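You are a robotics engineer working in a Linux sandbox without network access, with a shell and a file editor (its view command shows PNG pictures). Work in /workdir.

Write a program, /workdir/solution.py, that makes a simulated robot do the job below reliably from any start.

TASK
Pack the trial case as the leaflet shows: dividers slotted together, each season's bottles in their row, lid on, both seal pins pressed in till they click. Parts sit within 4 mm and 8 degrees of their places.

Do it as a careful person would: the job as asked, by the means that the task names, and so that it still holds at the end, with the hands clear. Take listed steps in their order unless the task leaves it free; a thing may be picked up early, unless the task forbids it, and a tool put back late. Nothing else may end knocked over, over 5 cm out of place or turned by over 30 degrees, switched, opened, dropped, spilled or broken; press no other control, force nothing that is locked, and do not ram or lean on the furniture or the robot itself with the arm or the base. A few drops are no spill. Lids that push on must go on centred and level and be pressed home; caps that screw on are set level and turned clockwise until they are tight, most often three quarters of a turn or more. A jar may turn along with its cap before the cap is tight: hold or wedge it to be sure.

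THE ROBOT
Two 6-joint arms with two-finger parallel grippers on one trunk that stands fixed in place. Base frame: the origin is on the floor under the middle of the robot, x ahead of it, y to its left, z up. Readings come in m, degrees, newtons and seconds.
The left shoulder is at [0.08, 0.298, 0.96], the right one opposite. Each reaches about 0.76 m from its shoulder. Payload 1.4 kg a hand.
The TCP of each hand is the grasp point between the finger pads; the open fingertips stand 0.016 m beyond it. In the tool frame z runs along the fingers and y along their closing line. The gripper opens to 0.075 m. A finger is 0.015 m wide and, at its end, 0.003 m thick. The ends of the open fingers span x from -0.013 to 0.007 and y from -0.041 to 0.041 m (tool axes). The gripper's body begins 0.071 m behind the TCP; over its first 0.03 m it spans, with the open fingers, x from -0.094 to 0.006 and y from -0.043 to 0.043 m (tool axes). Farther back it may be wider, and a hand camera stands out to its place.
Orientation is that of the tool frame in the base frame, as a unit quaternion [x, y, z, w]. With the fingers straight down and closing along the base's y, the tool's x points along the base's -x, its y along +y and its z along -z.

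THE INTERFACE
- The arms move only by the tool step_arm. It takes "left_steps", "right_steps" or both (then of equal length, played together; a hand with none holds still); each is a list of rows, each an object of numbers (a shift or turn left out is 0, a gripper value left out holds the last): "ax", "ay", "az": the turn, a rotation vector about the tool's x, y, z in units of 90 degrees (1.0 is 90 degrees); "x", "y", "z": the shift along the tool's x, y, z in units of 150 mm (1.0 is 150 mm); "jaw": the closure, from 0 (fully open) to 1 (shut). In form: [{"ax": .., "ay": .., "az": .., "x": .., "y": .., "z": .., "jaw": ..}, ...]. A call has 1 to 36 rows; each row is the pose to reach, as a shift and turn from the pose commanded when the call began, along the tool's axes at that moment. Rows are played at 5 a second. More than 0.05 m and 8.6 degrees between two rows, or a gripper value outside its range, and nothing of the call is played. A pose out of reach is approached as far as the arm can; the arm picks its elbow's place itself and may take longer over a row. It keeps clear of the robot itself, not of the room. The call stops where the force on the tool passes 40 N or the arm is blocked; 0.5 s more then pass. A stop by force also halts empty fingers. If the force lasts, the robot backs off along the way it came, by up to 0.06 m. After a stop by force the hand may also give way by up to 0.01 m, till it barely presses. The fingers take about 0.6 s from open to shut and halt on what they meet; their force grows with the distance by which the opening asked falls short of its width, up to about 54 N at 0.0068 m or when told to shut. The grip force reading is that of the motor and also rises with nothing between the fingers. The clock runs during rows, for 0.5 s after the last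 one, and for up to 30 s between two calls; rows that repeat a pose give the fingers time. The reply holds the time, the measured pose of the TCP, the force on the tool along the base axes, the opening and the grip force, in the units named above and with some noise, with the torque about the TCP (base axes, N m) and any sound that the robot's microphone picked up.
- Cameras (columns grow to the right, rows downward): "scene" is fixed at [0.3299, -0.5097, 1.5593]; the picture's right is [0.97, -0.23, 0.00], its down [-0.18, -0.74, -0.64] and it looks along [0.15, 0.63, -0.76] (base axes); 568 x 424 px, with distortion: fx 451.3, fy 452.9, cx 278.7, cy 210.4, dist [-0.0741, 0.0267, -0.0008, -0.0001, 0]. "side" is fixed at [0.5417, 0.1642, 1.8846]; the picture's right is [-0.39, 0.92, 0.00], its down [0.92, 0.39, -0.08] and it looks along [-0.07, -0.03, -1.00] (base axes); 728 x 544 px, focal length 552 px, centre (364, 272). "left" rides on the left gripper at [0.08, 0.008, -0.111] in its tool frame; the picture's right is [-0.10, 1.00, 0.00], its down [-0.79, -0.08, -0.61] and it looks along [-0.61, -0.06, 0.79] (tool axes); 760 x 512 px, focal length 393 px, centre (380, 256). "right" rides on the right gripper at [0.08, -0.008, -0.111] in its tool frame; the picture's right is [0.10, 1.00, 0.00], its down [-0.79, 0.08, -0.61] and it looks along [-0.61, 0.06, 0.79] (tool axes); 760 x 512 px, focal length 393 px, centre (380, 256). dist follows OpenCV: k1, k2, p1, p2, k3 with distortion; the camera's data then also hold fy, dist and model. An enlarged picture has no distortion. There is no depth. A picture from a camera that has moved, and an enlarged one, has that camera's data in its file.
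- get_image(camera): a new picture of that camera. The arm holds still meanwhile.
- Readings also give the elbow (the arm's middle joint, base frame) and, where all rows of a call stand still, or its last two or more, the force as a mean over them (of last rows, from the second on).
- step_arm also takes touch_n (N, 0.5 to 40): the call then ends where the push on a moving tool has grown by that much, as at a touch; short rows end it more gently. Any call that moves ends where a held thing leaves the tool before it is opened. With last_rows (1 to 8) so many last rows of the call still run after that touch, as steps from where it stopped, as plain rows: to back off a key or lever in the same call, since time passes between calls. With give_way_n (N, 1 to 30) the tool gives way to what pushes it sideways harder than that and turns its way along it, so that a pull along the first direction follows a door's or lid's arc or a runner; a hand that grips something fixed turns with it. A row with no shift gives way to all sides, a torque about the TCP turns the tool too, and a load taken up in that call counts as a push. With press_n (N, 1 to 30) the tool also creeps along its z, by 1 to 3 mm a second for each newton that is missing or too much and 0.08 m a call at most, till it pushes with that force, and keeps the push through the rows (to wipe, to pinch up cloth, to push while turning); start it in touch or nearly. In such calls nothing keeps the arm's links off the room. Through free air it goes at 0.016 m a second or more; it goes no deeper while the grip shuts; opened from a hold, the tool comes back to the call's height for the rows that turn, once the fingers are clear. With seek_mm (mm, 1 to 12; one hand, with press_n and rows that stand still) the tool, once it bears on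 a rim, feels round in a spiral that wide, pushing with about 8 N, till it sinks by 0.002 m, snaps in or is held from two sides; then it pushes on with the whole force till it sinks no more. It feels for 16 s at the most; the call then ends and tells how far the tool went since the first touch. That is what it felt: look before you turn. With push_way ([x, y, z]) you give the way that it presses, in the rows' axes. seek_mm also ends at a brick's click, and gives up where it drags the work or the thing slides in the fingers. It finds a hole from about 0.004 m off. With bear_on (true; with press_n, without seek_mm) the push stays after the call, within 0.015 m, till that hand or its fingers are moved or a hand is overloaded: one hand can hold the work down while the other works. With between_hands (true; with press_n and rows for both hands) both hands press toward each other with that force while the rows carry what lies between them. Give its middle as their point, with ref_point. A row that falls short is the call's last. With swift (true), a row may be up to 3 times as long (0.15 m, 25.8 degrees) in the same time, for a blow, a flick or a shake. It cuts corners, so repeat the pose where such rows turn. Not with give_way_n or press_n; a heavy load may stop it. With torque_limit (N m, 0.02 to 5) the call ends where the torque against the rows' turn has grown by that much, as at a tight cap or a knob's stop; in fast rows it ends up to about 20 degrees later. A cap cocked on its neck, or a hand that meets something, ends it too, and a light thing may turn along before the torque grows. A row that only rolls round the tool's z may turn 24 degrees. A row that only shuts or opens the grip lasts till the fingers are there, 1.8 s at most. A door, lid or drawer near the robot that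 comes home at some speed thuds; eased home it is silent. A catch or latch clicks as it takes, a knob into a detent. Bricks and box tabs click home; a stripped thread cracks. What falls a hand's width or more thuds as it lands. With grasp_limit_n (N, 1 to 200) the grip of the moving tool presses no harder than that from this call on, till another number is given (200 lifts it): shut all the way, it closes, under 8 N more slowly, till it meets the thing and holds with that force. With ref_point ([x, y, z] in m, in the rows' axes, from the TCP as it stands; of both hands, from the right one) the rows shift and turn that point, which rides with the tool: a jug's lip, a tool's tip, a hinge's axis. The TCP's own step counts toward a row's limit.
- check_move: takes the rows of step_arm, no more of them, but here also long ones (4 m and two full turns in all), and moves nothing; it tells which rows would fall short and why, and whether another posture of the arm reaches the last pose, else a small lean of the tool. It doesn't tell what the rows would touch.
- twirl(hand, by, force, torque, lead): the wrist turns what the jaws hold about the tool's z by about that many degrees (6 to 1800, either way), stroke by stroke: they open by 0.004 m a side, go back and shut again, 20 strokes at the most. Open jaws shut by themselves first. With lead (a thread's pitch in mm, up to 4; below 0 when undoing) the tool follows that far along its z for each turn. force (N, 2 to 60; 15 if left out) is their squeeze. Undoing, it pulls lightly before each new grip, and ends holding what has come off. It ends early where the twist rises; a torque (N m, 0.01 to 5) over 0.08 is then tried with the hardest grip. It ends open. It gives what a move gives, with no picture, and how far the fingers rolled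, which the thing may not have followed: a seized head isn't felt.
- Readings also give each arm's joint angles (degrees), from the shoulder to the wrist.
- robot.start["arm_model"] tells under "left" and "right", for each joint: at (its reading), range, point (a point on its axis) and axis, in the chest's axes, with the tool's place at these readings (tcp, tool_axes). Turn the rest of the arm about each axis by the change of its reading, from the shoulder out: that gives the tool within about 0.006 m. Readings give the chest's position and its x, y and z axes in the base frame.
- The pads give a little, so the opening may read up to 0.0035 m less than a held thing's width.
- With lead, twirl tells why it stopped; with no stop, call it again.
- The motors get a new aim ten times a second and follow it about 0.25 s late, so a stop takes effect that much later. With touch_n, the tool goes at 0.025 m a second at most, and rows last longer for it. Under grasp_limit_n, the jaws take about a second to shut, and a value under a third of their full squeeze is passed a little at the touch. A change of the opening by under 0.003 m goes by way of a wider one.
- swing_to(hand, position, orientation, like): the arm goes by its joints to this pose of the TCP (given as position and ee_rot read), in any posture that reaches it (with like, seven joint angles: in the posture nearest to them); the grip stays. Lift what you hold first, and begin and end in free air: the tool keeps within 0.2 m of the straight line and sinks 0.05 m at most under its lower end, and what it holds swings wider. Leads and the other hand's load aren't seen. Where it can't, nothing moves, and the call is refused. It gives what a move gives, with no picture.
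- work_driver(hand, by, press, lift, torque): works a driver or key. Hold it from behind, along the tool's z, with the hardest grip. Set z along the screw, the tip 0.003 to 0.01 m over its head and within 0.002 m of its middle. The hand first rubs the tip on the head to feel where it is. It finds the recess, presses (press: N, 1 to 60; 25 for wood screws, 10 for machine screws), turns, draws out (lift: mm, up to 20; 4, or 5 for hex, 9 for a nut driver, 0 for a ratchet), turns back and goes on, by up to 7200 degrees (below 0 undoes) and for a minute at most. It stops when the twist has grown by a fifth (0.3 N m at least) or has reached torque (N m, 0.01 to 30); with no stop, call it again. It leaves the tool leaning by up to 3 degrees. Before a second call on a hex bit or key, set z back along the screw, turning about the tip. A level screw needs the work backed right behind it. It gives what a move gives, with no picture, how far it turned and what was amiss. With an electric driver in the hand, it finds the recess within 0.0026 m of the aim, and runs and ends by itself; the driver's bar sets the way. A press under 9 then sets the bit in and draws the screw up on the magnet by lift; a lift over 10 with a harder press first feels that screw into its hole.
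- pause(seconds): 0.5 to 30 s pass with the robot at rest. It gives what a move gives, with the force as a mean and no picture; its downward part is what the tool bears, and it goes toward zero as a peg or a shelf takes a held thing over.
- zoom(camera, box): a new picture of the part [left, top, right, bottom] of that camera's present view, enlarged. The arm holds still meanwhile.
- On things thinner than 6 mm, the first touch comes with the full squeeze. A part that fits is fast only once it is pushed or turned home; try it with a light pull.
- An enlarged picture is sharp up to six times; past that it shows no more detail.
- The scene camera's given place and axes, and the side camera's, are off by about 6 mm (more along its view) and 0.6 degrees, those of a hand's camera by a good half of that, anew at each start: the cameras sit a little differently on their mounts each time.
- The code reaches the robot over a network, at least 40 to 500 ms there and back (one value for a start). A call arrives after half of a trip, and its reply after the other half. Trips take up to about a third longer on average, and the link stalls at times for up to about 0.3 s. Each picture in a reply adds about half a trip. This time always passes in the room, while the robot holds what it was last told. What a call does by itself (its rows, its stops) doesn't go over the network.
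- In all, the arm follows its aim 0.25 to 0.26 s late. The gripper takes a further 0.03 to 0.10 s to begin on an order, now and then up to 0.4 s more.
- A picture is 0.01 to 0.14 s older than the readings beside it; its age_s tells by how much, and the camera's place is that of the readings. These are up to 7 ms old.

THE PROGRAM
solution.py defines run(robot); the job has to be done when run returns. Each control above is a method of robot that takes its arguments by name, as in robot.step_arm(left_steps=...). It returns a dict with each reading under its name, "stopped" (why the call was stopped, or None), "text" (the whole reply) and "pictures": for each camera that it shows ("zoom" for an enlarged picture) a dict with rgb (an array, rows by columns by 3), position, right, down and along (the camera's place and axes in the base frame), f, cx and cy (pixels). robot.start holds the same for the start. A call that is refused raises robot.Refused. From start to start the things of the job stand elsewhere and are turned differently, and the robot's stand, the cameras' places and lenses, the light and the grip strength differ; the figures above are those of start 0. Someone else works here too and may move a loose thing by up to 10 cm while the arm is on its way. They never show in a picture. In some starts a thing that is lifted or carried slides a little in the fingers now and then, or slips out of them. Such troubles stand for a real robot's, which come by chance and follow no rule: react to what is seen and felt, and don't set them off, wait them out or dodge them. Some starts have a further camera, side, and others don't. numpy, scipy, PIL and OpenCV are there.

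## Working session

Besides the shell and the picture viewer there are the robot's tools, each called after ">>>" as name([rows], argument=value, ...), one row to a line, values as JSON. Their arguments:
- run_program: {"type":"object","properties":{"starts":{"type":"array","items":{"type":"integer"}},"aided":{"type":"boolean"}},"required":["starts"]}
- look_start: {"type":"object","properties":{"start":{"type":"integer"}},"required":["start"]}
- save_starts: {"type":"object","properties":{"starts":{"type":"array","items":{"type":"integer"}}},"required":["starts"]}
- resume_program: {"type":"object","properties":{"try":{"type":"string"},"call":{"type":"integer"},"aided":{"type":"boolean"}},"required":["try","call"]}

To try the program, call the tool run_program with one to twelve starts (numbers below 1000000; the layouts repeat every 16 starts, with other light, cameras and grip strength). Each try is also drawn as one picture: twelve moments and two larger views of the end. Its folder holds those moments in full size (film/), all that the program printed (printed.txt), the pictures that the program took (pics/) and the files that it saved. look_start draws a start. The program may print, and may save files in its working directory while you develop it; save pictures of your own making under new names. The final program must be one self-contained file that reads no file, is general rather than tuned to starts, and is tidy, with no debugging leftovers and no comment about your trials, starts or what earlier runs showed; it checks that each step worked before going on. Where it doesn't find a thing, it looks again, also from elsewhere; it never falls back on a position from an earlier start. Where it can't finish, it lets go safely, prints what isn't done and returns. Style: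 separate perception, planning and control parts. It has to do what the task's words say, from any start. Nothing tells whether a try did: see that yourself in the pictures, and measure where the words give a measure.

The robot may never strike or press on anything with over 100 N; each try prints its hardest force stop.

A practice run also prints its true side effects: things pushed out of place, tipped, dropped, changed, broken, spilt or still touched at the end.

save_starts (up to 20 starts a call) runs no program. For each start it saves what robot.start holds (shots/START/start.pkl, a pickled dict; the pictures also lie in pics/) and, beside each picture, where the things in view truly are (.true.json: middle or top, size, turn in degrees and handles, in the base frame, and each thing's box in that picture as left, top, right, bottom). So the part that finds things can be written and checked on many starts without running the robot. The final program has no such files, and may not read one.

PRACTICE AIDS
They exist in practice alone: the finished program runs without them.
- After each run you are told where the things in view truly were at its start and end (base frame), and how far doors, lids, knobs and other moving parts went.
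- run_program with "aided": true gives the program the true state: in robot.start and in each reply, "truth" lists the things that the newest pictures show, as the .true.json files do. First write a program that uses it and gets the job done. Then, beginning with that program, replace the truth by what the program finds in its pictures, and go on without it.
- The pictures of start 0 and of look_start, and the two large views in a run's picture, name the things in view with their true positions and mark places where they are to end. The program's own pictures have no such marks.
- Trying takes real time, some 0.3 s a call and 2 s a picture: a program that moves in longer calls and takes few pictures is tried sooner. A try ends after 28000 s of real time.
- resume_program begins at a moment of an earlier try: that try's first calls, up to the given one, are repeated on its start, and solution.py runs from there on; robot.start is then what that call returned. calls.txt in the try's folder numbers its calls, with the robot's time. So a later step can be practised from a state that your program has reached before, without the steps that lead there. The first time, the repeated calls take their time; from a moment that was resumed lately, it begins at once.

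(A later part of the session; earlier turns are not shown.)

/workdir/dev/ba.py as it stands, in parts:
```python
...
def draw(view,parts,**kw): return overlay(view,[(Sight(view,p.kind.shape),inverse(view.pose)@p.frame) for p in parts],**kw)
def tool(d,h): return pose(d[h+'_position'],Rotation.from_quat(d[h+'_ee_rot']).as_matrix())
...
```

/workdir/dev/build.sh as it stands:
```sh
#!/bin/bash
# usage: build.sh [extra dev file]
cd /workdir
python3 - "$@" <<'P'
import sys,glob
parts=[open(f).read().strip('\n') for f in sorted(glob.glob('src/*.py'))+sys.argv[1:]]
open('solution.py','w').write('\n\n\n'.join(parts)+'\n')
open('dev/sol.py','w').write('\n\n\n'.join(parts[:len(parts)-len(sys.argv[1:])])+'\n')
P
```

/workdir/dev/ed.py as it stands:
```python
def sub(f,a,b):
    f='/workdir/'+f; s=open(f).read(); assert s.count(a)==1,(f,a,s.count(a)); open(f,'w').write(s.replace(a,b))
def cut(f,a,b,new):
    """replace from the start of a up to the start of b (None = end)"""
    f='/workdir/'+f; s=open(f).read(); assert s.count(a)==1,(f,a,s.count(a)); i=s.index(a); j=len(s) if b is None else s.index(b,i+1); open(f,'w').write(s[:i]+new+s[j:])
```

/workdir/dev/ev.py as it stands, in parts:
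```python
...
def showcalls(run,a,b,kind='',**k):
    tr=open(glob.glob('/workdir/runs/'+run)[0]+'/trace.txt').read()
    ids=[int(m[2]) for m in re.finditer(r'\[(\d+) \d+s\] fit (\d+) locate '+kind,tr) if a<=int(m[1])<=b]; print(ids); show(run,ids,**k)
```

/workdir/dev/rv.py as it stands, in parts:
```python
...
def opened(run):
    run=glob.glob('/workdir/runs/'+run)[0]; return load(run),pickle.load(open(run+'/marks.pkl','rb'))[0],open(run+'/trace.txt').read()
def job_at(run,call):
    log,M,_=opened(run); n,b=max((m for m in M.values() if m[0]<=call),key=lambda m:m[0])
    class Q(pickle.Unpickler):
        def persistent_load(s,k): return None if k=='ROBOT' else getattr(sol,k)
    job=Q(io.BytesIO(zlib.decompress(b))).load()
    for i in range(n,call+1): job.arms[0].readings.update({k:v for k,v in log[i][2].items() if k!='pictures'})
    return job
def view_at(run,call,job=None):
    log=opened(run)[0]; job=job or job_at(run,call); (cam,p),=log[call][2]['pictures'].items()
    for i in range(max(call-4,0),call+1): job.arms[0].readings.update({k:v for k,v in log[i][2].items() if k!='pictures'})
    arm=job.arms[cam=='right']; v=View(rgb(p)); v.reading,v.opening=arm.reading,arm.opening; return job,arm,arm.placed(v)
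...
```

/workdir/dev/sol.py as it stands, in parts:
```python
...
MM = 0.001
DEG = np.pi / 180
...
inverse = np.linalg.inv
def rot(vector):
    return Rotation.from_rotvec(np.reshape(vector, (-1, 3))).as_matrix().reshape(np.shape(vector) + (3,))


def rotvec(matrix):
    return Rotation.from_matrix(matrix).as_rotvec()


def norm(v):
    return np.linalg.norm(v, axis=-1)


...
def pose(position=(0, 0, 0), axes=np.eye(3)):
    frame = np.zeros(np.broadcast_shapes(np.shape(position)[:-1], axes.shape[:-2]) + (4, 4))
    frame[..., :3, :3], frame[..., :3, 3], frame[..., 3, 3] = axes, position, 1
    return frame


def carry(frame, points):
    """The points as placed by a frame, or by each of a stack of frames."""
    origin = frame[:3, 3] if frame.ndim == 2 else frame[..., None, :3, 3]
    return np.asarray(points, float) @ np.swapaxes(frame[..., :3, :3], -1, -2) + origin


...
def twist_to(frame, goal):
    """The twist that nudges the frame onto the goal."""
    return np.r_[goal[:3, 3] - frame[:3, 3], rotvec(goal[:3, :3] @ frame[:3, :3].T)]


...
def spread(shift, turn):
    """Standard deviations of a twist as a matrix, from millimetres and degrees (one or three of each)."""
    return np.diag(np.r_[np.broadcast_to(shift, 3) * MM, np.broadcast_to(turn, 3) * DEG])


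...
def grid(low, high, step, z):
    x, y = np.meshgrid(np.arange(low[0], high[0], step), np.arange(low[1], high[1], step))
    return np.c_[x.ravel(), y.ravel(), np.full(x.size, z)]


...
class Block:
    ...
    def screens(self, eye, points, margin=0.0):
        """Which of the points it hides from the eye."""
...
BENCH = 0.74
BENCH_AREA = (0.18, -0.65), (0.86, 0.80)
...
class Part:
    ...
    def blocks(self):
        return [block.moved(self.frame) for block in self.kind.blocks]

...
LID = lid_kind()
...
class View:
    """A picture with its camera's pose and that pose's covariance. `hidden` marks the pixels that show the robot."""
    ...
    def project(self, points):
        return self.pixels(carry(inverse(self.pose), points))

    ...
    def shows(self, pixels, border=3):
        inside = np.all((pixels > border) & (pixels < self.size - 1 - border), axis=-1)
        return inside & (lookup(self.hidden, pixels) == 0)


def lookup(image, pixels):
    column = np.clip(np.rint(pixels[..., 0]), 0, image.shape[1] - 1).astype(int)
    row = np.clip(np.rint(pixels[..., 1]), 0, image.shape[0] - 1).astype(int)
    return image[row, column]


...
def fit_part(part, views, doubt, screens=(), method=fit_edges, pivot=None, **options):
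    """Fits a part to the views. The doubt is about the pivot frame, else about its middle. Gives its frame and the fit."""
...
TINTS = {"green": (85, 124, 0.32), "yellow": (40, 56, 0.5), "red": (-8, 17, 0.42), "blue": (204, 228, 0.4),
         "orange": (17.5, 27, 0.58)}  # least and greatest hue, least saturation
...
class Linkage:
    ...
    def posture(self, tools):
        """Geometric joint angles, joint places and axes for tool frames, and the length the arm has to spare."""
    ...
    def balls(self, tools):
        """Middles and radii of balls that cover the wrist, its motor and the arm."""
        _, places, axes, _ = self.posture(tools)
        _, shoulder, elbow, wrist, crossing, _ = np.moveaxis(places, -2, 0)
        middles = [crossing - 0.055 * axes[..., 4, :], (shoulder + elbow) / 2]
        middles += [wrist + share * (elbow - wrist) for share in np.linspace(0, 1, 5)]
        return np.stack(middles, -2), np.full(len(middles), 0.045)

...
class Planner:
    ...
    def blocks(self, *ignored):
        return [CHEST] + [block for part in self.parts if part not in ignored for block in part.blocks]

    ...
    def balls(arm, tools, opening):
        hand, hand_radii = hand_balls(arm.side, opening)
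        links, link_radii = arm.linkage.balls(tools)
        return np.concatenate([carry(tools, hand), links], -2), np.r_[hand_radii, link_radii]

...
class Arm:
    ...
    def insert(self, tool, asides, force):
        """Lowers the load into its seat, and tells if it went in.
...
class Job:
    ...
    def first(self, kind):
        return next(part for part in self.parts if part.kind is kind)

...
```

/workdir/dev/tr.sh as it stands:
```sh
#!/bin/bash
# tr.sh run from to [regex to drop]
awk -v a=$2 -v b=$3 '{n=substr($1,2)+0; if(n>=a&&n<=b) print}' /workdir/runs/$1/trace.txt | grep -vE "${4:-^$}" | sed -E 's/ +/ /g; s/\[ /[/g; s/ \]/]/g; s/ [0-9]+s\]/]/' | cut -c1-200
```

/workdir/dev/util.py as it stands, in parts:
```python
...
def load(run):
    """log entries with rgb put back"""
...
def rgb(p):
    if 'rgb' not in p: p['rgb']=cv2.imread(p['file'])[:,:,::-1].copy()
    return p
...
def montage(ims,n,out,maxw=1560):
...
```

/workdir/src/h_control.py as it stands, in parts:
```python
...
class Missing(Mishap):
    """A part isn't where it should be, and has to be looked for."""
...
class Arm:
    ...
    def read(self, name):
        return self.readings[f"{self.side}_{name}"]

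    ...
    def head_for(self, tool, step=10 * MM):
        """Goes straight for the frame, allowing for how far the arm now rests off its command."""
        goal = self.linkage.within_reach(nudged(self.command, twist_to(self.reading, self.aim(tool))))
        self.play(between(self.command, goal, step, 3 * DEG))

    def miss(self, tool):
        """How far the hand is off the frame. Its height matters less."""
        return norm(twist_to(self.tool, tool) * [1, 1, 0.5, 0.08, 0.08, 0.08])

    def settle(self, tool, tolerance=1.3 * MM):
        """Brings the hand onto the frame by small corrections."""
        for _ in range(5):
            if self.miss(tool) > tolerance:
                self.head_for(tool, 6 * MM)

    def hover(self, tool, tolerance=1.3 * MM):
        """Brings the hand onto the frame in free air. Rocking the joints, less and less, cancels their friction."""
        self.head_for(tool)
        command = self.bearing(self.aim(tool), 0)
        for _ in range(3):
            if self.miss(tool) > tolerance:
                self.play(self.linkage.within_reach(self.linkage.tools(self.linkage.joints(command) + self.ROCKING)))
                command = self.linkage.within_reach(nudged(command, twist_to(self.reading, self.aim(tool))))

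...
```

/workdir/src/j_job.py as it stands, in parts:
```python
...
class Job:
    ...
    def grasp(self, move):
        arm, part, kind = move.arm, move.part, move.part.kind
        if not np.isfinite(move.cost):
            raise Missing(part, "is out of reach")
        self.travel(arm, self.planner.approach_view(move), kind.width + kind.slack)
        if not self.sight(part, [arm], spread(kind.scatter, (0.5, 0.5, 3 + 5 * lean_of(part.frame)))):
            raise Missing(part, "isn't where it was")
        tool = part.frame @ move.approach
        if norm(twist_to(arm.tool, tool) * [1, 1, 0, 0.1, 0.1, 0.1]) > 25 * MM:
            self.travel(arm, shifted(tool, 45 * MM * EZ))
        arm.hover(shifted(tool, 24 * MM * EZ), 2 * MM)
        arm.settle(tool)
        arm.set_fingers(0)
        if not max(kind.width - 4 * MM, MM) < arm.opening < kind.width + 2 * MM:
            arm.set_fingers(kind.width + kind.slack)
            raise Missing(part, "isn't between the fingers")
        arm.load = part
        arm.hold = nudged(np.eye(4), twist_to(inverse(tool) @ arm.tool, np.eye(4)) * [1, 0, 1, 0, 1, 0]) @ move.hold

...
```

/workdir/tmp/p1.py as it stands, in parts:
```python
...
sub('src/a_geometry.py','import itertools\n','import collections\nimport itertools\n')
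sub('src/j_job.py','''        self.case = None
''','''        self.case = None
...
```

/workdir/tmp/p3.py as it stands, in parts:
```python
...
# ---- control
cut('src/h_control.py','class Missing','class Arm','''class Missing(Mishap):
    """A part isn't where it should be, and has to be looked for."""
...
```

View /workdir/tmp/a.png

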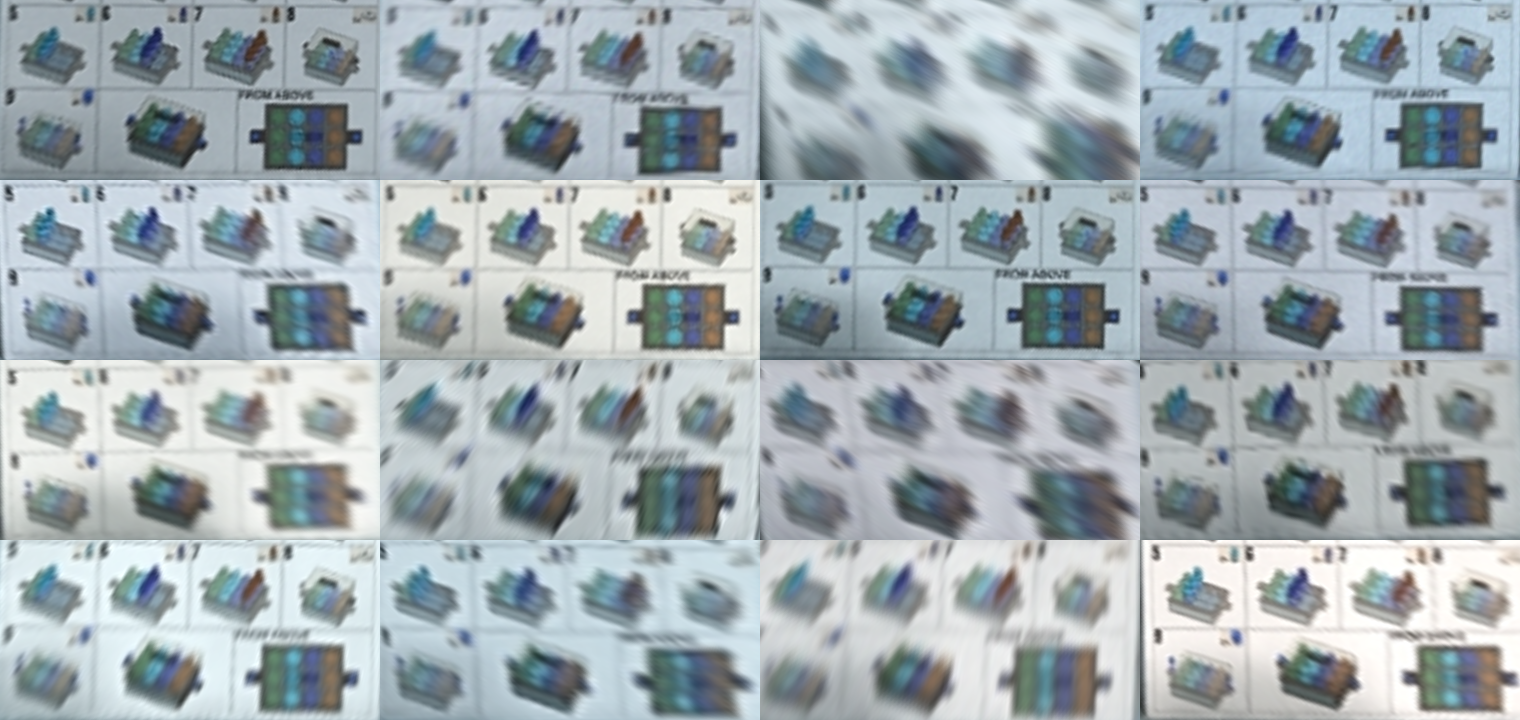

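View /workdir/runs/022_start7/film.png

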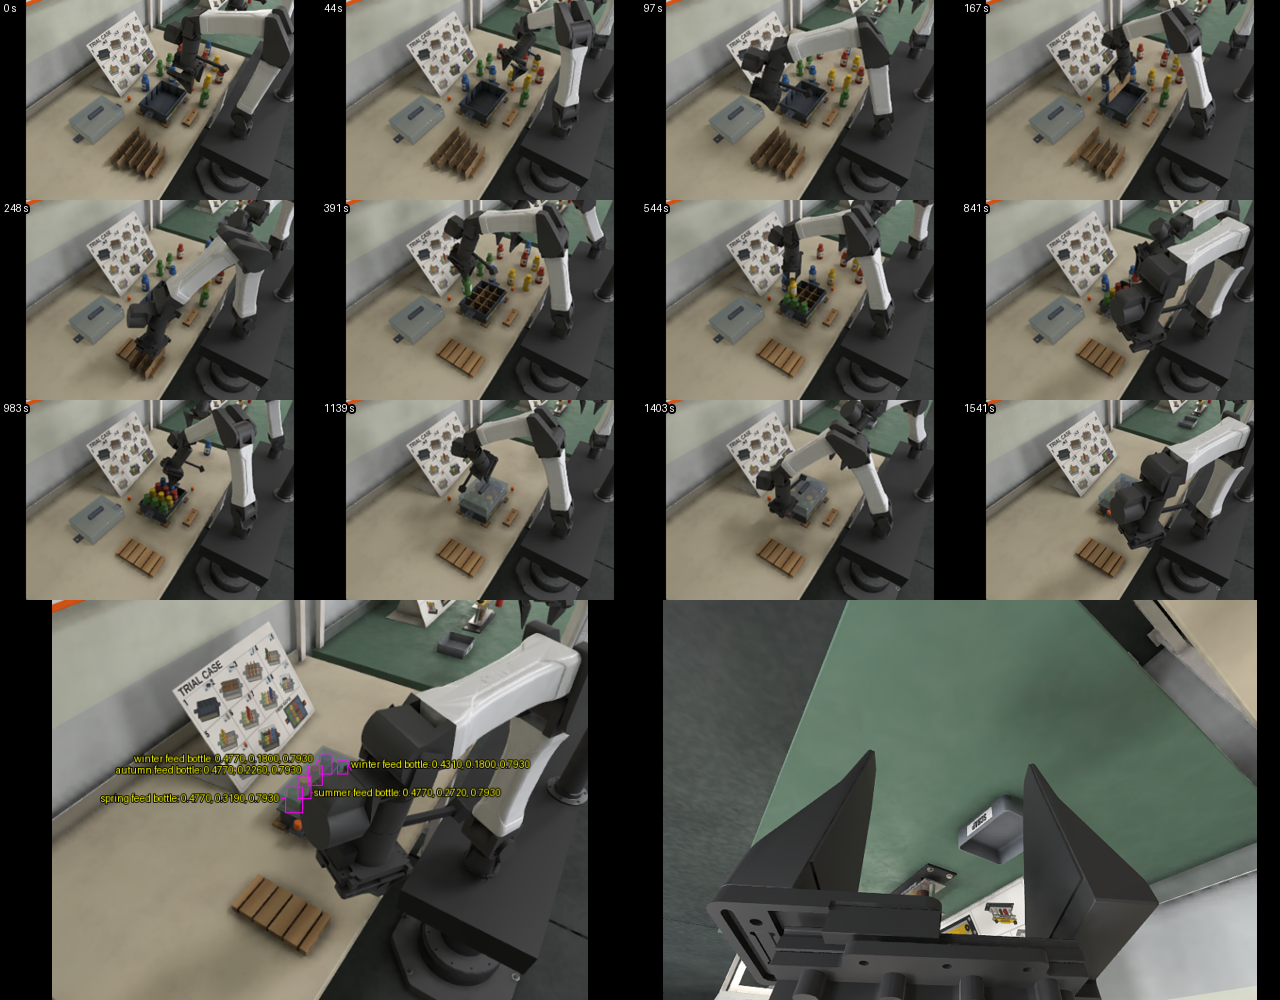

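```bash
cd /workdir/dev && export OMP_NUM_THREADS=1 && grep -n "def draw" -A14 ba.py | head -30; cat > /tmp/q.py <<'E'
import sys,glob,re; sys.path.insert(0,'/workdir/dev')
from ba import *
from rv import *
n='022_start7'; log,M,tr=opened(n); job=job_at(n,M[0][0]); F=pickle.load(open('/workdir/runs/'+n+'/marks.pkl','rb'))[1]
cs=[c for c in range(len(log)) if 'scene' in log[c][2]['pictures']]; print(cs); ims=[]
for c in (52,506):
  for p in (job.first(LID),Part(LID,F[91][1])):
    v=View(rgb(log[c][2]['pictures']['scene'])); v.pose=job.scene_pose
    ims.append(draw(v,[p],box=(40,140,290,340),k=2))
montage(ims,2,'/workdir/tmp/a.png')
E
python /tmp/q.py
```

```text
19:def draw(view,parts,**kw): return overlay(view,[(Sight(view,p.kind.shape),inverse(view.pose)@p.frame) for p in parts],**kw)
20-def tool(d,h): return pose(d[h+'_position'],Rotation.from_quat(d[h+'_ee_rot']).as_matrix())
21-def shot(s): return pickle.load(open(f'/workdir/shots/{s}/start.pkl','rb'))
22-CASES=[(.53,.2),(.43,.25),(.48,.15),(.48,.15),(.43,.15),(.53,.15),(.53,.1),(.43,.25),(.48,.2),(.53,.15),(.48,.2),(.53,.15),(.48,.15),(.53,.05),(.53,.2),(.53,.15)]
23-def yaw(T): return np.degrees(np.arctan2(T[1,0],T[0,0]))
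24-SETS=[0,1,18,19,20,5,22,24,9,26,27,28,13,30,31]
25-def dataset(s):
26-    import types
27-    d=pickle.load(open(f'/workdir/dev/data/{s}.pkl','rb'))
28-    for p in d['start']['pictures'].values(): rgb(p)
29-    job=Job(types.SimpleNamespace(start=d['start'])); job.arms[0].readings.update(d['last'])
30-    for a,(M,m,c) in zip(job.arms,d['arms']): a.mount,a.calibration.mean,a.calibration.covariance=M,m,c; a.command=a.reading
31-    job.parts+=[Part(CASE,d['parts'][0]),Part(LEAFLET,d['parts'][1])]; job.case=job.parts[0]; views=[]
32-    for p,h,(r,w) in zip(d['pics'],d['sides'],d['readings']):
33-        v=View(rgb(p)); v.reading,v.opening=r,w; views.append(job.arms[h=='right'].placed(v))
[0, 3, 52, 506, 796]
```

View /workdir/tmp/a.png

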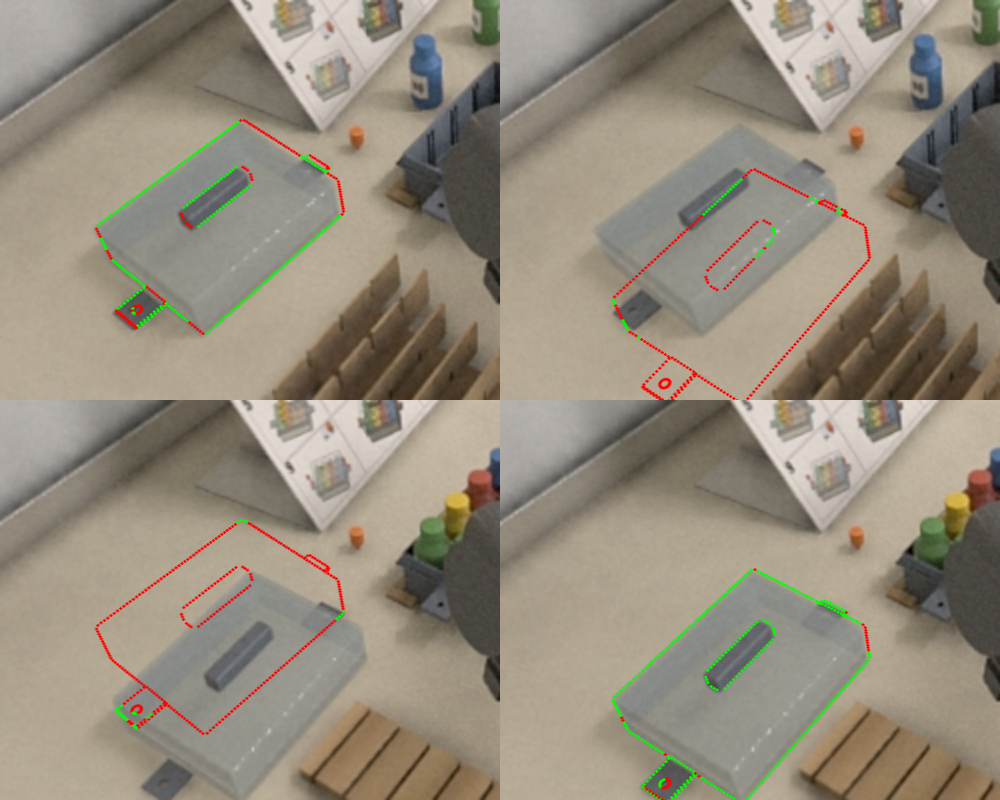

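```bash
cd /workdir && python - <<'E'
import sys; sys.path.insert(0,'dev')
from ed import *
cut('src/h_control.py','    def settle(self, tool, tolerance=1.3 * MM):','    def hover(','''    def settle(self, tool):
        """Brings the hand onto the frame by small corrections, unless it meets something. Tells if it got there."""
        for _ in range(5):
            if self.miss(tool) > 1.3 * MM and self.push < 7:
                self.head_for(tool, 6 * MM)
        return self.miss(tool) < 4.5 * MM

''')
sub('src/j_job.py','''        arm.settle(tool)
''','''        if not arm.settle(tool):
            raise Missing(part, "isn't free to be taken")
''')
E
dev/build.sh; cd dev; export OMP_NUM_THREADS=1; cat > hue.py <<'E'
import sys,glob,re
from ba import *
from rv import *
rows=collections.defaultdict(list)
for d in sorted(sum((glob.glob('/workdir/runs/'+g) for g in sys.argv[1:]),[])):
    n=d.split('/')[-1]; log,M,tr=opened(n); c0=M[0][0]; job=job_at(n,c0); acc=collections.defaultdict(list)
    for c in range(4,c0):
        if list(log[c][2]['pictures']) in (['left'],['right']):
            _,arm,v=view_at(n,c,job); px=v.project(grid(*BENCH_AREA,10*MM,BENCH)); b=np.vstack([lookup(v.smooth,px[v.shows(px)]),(150,140,120)])
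            w=np.median(b[b.min(1)>=np.percentile(b.min(1),55)],axis=0)/[1,.95,.85]; H=cv2.cvtColor((v.smooth/w).astype(np.float32),cv2.COLOR_RGB2HSV)
            for p in job.parts:
                if p.colour:
                    P=carry(p.frame,p.kind.probes); px=v.project(P)
                    if v.shows(px).all() and not any(b.screens(v.eye,P).any() for b in job.planner.blocks(p)):
                        q=lookup(H,px).copy(); q[:,0]=(q[:,0]+60)%360-60; acc[arm.side,p.colour].append(np.median(q,0))
    for (s,col),q in acc.items(): rows[col].append(np.r_[np.median(q,0),np.percentile(q,10,0),np.percentile(q,90,0)])
np.set_printoptions(precision=2)
for col,q in rows.items():
    q=np.array(q); print(col,TINTS[col],len(q),'med min',q[:,:3].min(0),'max',q[:,:3].max(0),'sd',q[:,:3].std(0),'p10 min',q[:,3:6].min(0),'p90 max',q[:,6].max())
E
python hue.py '01[34]*' '02[24]*'
```

```text
green (85, 124, 0.32) 48 med min [100.72   0.39   0.57] max [106.8    0.5    0.77] sd [1.22 0.02 0.05] p10 min [100.     0.35   0.45] p90 max 108.40942
red (-8, 17, 0.42) 48 med min [7.36 0.62 0.66] max [9.35 0.71 1.02] sd [0.41 0.03 0.08] p10 min [6.55 0.56 0.61] p90 max 10.103775
yellow (40, 56, 0.5) 48 med min [45.18  0.69  0.92] max [48.21  0.81  1.25] sd [0.62 0.03 0.07] p10 min [43.86  0.63  0.74] p90 max 48.7424
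blue (204, 228, 0.4) 48 med min [214.7    0.51   0.7 ] max [216.79   0.63   0.97] sd [0.55 0.03 0.06] p10 min [213.85   0.39   0.54] p90 max 217.71965
orange (17.5, 27, 0.58) 48 med min [20.3   0.77  0.7 ] max [21.86  0.86  1.08] sd [0.4  0.02 0.09] p10 min [19.22  0.75  0.55] p90 max 22.517689
```

```bash
cd /workdir && sed -i 's/return self.miss(tool) < 4.5 \* MM/return self.miss(tool) < 5.5 * MM/' src/h_control.py && python - <<'E'
import re,glob,numpy as np
o=[]
for f in glob.glob('runs/02[24]*/trace.txt'):
    for m in re.finditer(r'\[(\d+) .*go (hovered|settle) .*F \[(.*)\]',open(f).read()): o.append((float(m[3].split()[2]),f[5:16],m[1],m[2]))
print(sorted(o)[-6:])
E
n=$(grep "PICK lid" runs/022_start47/trace.txt | head -1 | cut -c2- | cut -d' ' -f1); dev/tr.sh 022_start47 $n $((n+16)) "MARK|colour|rock|cam |fit " | cut -c1-130
```

```text
[(2.7, '022_start37', '512', 'settle'), (2.8, '024_start49', '56', 'settle'), (3.1, '024_start52', '567', 'hovered'), (3.3, '024_start57', '634', 'hovered'), (3.4, '022_start47', '435', 'hovered'), (3.7, '024_start49', '305', 'settle')]
[576] SIGHT place bottle [-43.9 -67.3 5.5 1.4 -0.5 -45.1]
[576] PICK lid None left 8.0 [240.5 355.5 0.] h9 t65 -> [0. 0. 53.8] h-89 t65 
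[578] SIGHT grasp lid [236.6 362. -9.5 0.6 0.6 86.2]
[579] go hover left miss [-0.8 -1.5 -5.6 -0.4 0.6 -0.3] lag [1.7 -0.6 3.5] F [-5.1 -1.6 0.7] 
[580] go hovered left miss [0.6 -0.9 2.4 -0.1 -0.1 -0.2] F [0.3 -0.2 -0.3]
[581] go settle left miss [2.2 1.5 6.5 -0. -0.6 -0.] lag [2.9 0.7 8.4] F [9. 2.2 -1.5] 
[582] go settle left miss [2.6 0.6 5.4 0.5 -1.3 0.4] lag [5.7 1.4 13.3] F [-0.3 0. 0.5] 
[583] go settle left miss [1.9 0.6 5.2 0.6 -0.9 -0.2] lag [7.8 2. 18.2] F [-1.7 -0.6 1.1] 
[584] go settle left miss [3. 0.8 5. 0.5 -0.7 -0.1] lag [10.9 2.8 23.] F [0.1 0.4 1.9] 
[585] go settle left miss [3. 1. 4.9 0.4 -1.1 0.] lag [14.1 3.8 27.6] F [0.2 0.2 2.5] 
[586] fingers 0.0 17.8 55.4
[592] SIGHT measure_hold lid [5.3 -3.5 127.4 -2. -0.4 179.7]
```

```bash
cd /workdir/dev && export OMP_NUM_THREADS=1 && dev=1; ../dev/tr.sh 022_start47 577 578 | cut -c1-140; grep "outline lid" ../runs/022_start47/trace.txt; cat > /tmp/q.py <<'E'
import sys,glob,re; sys.path.insert(0,'/workdir/dev')
from ba import *
from rv import *
n='022_start47'; log,M,tr=opened(n)
for c in (580,581,582,585,586):
    r=log[c][2]; j=job_at(n,c); a=j.arms[0]; m,rad=j.planner.balls(a,a.tool,.075); k=np.argmin(m[:,2]-rad)
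    print(r['left_joint angles'],r['left_wrist_force'],r['left_torque'],(a.tool[:3,3]/MM).round(),'low',k,len(m),round((m[k,2]-rad[k]-BENCH)/MM),'spare',a.linkage.posture(a.reading)[3]/MM)
print(log[585][2]['text'][:200])
from ev import *
showcalls(n,577,578,half=0,k=1,cols=1)
E
python /tmp/q.py
```

```text
[578] cam left [0. 0. 0. 0. 0. 0.] sup 0.00 n 0
[578] fit 106 locate lid [-4.1 6.4 -10.9 0. 1.1 2.9] sup 0.75 n 130 at [235.9 362. -10.9 0.9 0.9 86.3]
[578] SIGHT grasp lid [236.6 362. -9.5 0.6 0.6 86.2]
[52 103s] outline lid [784.9 509.  740. ] [ 0.   0.  84.2] [ 0. -0.  0.  0.  0. -0.] sup 0.73 n 708
[-18.5, 78.1, 0.0, 35.3, 6.4, 82.7, -7.0] [0.3, -0.2, -0.3] [0.01, 0.05, -0.03] [751. 516. 828.] low 118 126 42 spare 8.973672006497123
[-18.7, 80.9, 0.0, 34.3, 4.0, 82.7, -7.1] [9.0, 2.2, -1.5] [-0.03, 0.1, 0.02] [753. 519. 809.] low 118 126 20 spare 7.912162034721781
[-18.5, 80.3, 0.0, 36.6, 1.5, 83.2, -7.0] [-0.3, 0.0, 0.5] [0.01, 0.02, -0.03] [753. 518. 807.] low 118 126 17 spare 10.087553436139872
[-18.6, 80.8, 0.0, 35.5, 2.4, 82.8, -7.2] [0.2, 0.2, 2.5] [0.13, -0.06, 0.0] [754. 518. 807.] low 118 126 17 spare 8.970464028275726
[-18.5, 80.9, 0.0, 35.4, 2.3, 82.7, -7.2] [1.3, -0.1, 1.7] [0.14, 0.0, -0.09] [754. 517. 807.] low 118 126 17 spare 8.852825819496868
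clock: 1090.5
left_position: [0.7438, 0.5135, 0.794]
left_ee_rot: [-0.054, 0.857, 0.061, 0.508]
left_wrist_force: [0.2, 0.2, 2.5]
left_torque: [0.13, -0.06, 0.0]
left_width: 0.0747
left_finger_force: 
[106]
```

View /workdir/tmp/a.png

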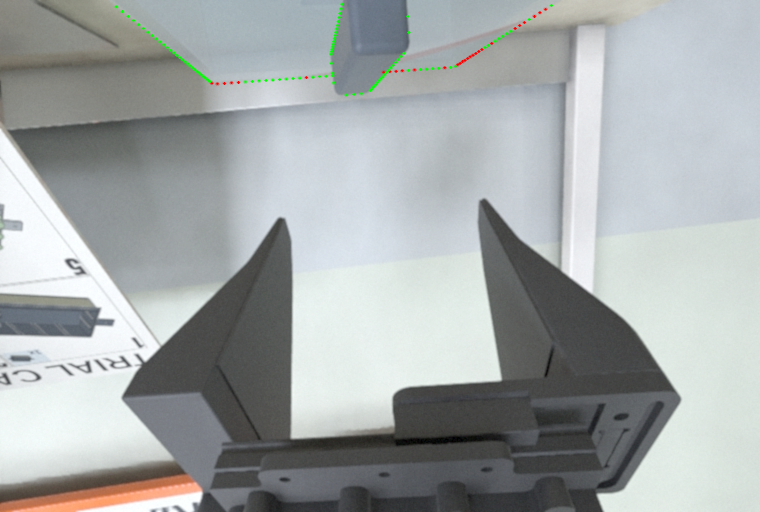

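```bash
cd /workdir/dev && export OMP_NUM_THREADS=1 && cat > /tmp/q.py <<'E'
import sys,glob,re; sys.path.insert(0,'/workdir/dev')
from ba import *
from rv import *
def P(p): return pose(p['position'],rot(rotvec(np.column_stack([p[k] for k in('right','down','along')]))))
o=[]
for d in sorted(glob.glob('/workdir/runs/02[24]*')):
    n=d.split('/')[-1]; log,M,tr=opened(n); last=log[0][2]; mt={h:inverse(tool(last,h))@P(last['pictures'][h]) for h in('left','right')}
    for c,(f,k,r) in enumerate(log):
        if 'left_position' in r: last=r
        elif f=='get_image' and k['camera'] in mt:
            h=k['camera']; t=twist_to(tool(last,h),P(r['pictures'][h])@inverse(mt[h])); o.append((round(norm(t[:3])/MM,2),round(norm(t[3:])/DEG,2),n,c,(t[:3]/MM).round(1)))
            if (n,c)==('022_start47',578): print(o[-1],r['pictures'][h])
a=np.array([q[:2] for q in o]); np.set_printoptions(precision=2); print(len(a),np.percentile(a,[50,90,99],axis=0).T)
for q in sorted(o,key=lambda q:-q[0])[:8]: print(*q)
E
python /tmp/q.py
```

```text
(np.float64(0.65), np.float64(0.2), '022_start47', 578, array([-0.2, -0.3, -0.5])) {'position': array([0.6, 0.5, 0.8]), 'right': array([-0.1,  1. ,  0.1]), 'down': array([-0.2, -0.1,  1. ]), 'along': array([1. , 0. , 0.2]), 'f': 392.7, 'cx': 380.0, 'cy': 256.0, 'age_s': 0.115, 'id': (578, 'left'), 'file': '/workdir/runs/022_start47/pics/630_left.png'}
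1729 [[0.88 1.78 2.46]
 [0.12 0.2  0.27]]
3.35 0.19 024_start52 599 [0.3 3.2 1.1]
2.85 0.19 024_start52 106 [1.1 2.6 0.6]
2.79 0.17 024_start52 128 [1.1 2.5 0.6]
2.78 0.16 024_start52 140 [1.1 2.5 0.6]
2.77 0.15 024_start52 118 [1.1 2.5 0.6]
2.66 0.23 024_start52 237 [1.3 2.3 0.3]
2.64 0.26 024_start52 225 [1.3 2.3 0.4]
2.62 0.27 024_start52 166 [0.9 2.4 0.5]
```

```bash
cd /workdir/dev && export OMP_NUM_THREADS=1 && cat > /tmp/q.py <<'E'
import sys,glob,re; sys.path.insert(0,'/workdir/dev')
from ba import *
from rv import *
job,arm,v=view_at('022_start47',578); lid=job.first(LID); ims=[]
print(np.sqrt(np.diag(v.covariance))/np.diag(spread(1,1)))
for z in (3,1):
    f,fit=fit_part(lid,[v],np.linalg.cholesky(spread((6,6,z),(.5,.5,3))**2+v.covariance),(),search_edges); print(fit.twist/np.diag(spread(1,1)),fit.support,fit.shown,fit.merit)
    ims.append(draw(v,[Part(LID,f)],box=(80,0,600,130),k=2.5))
ims.append(draw(v,[lid],box=(80,0,600,130),k=2.5))
montage(ims,1,'/workdir/tmp/a.png')
E
python /tmp/q.py
```

```text
[0.9 0.9 1.  0.2 0.2 0.2]
[ -4.2   6.4 -10.9   0.    1.1   2.9] 0.7481481481481481 130 45.913131533487174
[ 4.6  3.8 -0.2  0.1 -0.6  6.5] 0.3670886075949367 153 1.0046017270035459
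```

View /workdir/tmp/a.png

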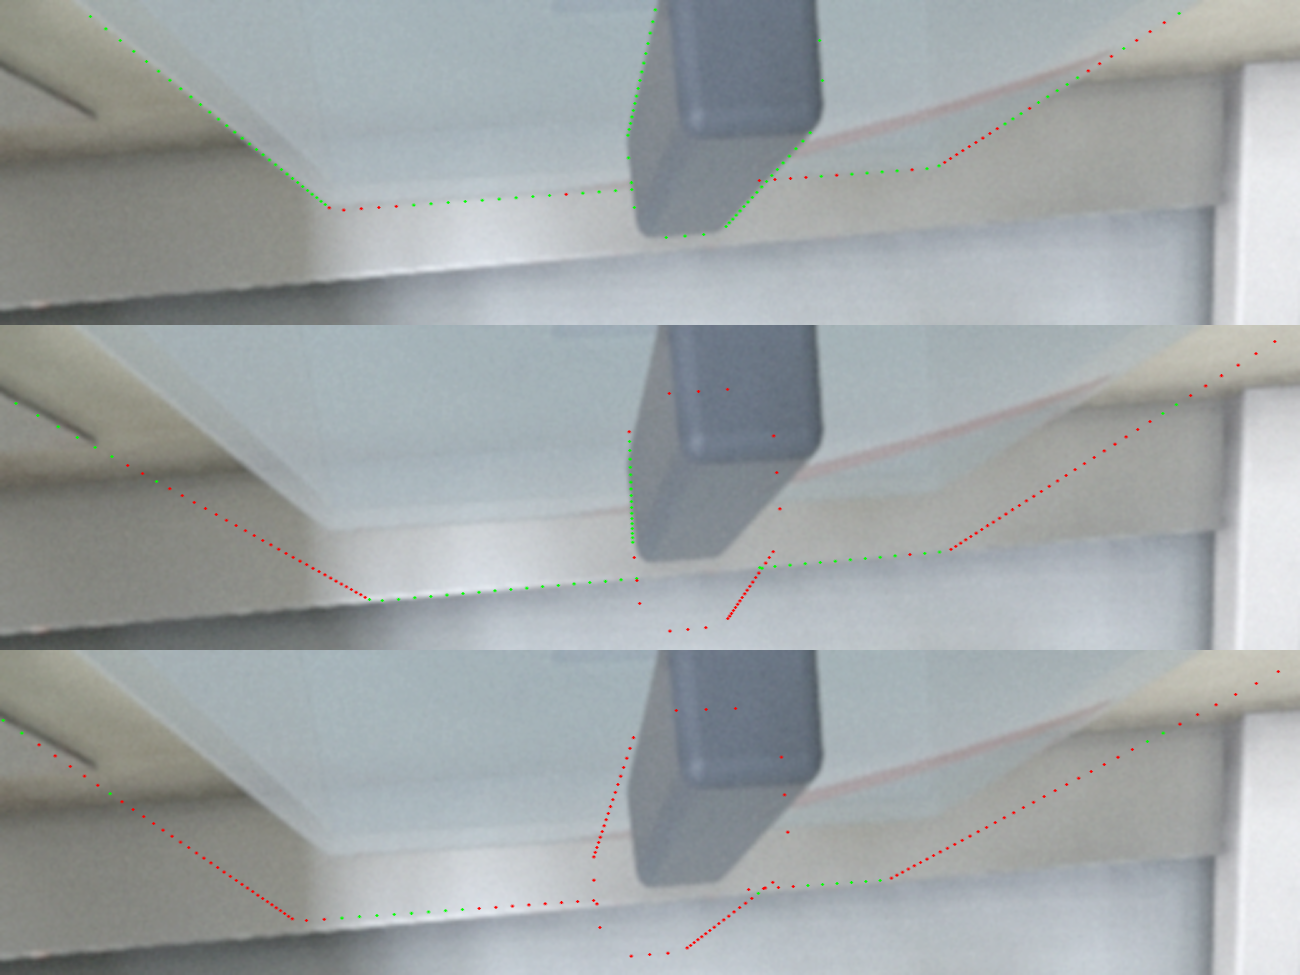

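```bash
cd /workdir && wc -l src/*.py && cat dev/build.sh
```

```text
  156 src/a_geometry.py
   93 src/b_shapes.py
  267 src/c_models.py
  184 src/d_edges.py
  197 src/e_finding.py
  156 src/f_kinematics.py
  302 src/g_planning.py
  212 src/h_control.py
  398 src/j_job.py
 1965 total
#!/bin/bash
# usage: build.sh [extra dev file]
cd /workdir
python3 - "$@" <<'P'
import sys,glob
parts=[open(f).read().strip('\n') for f in sorted(glob.glob('src/*.py'))+sys.argv[1:]]
open('solution.py','w').write('\n\n\n'.join(parts)+'\n')
open('dev/sol.py','w').write('\n\n\n'.join(parts[:len(parts)-len(sys.argv[1:])])+'\n')
P
```

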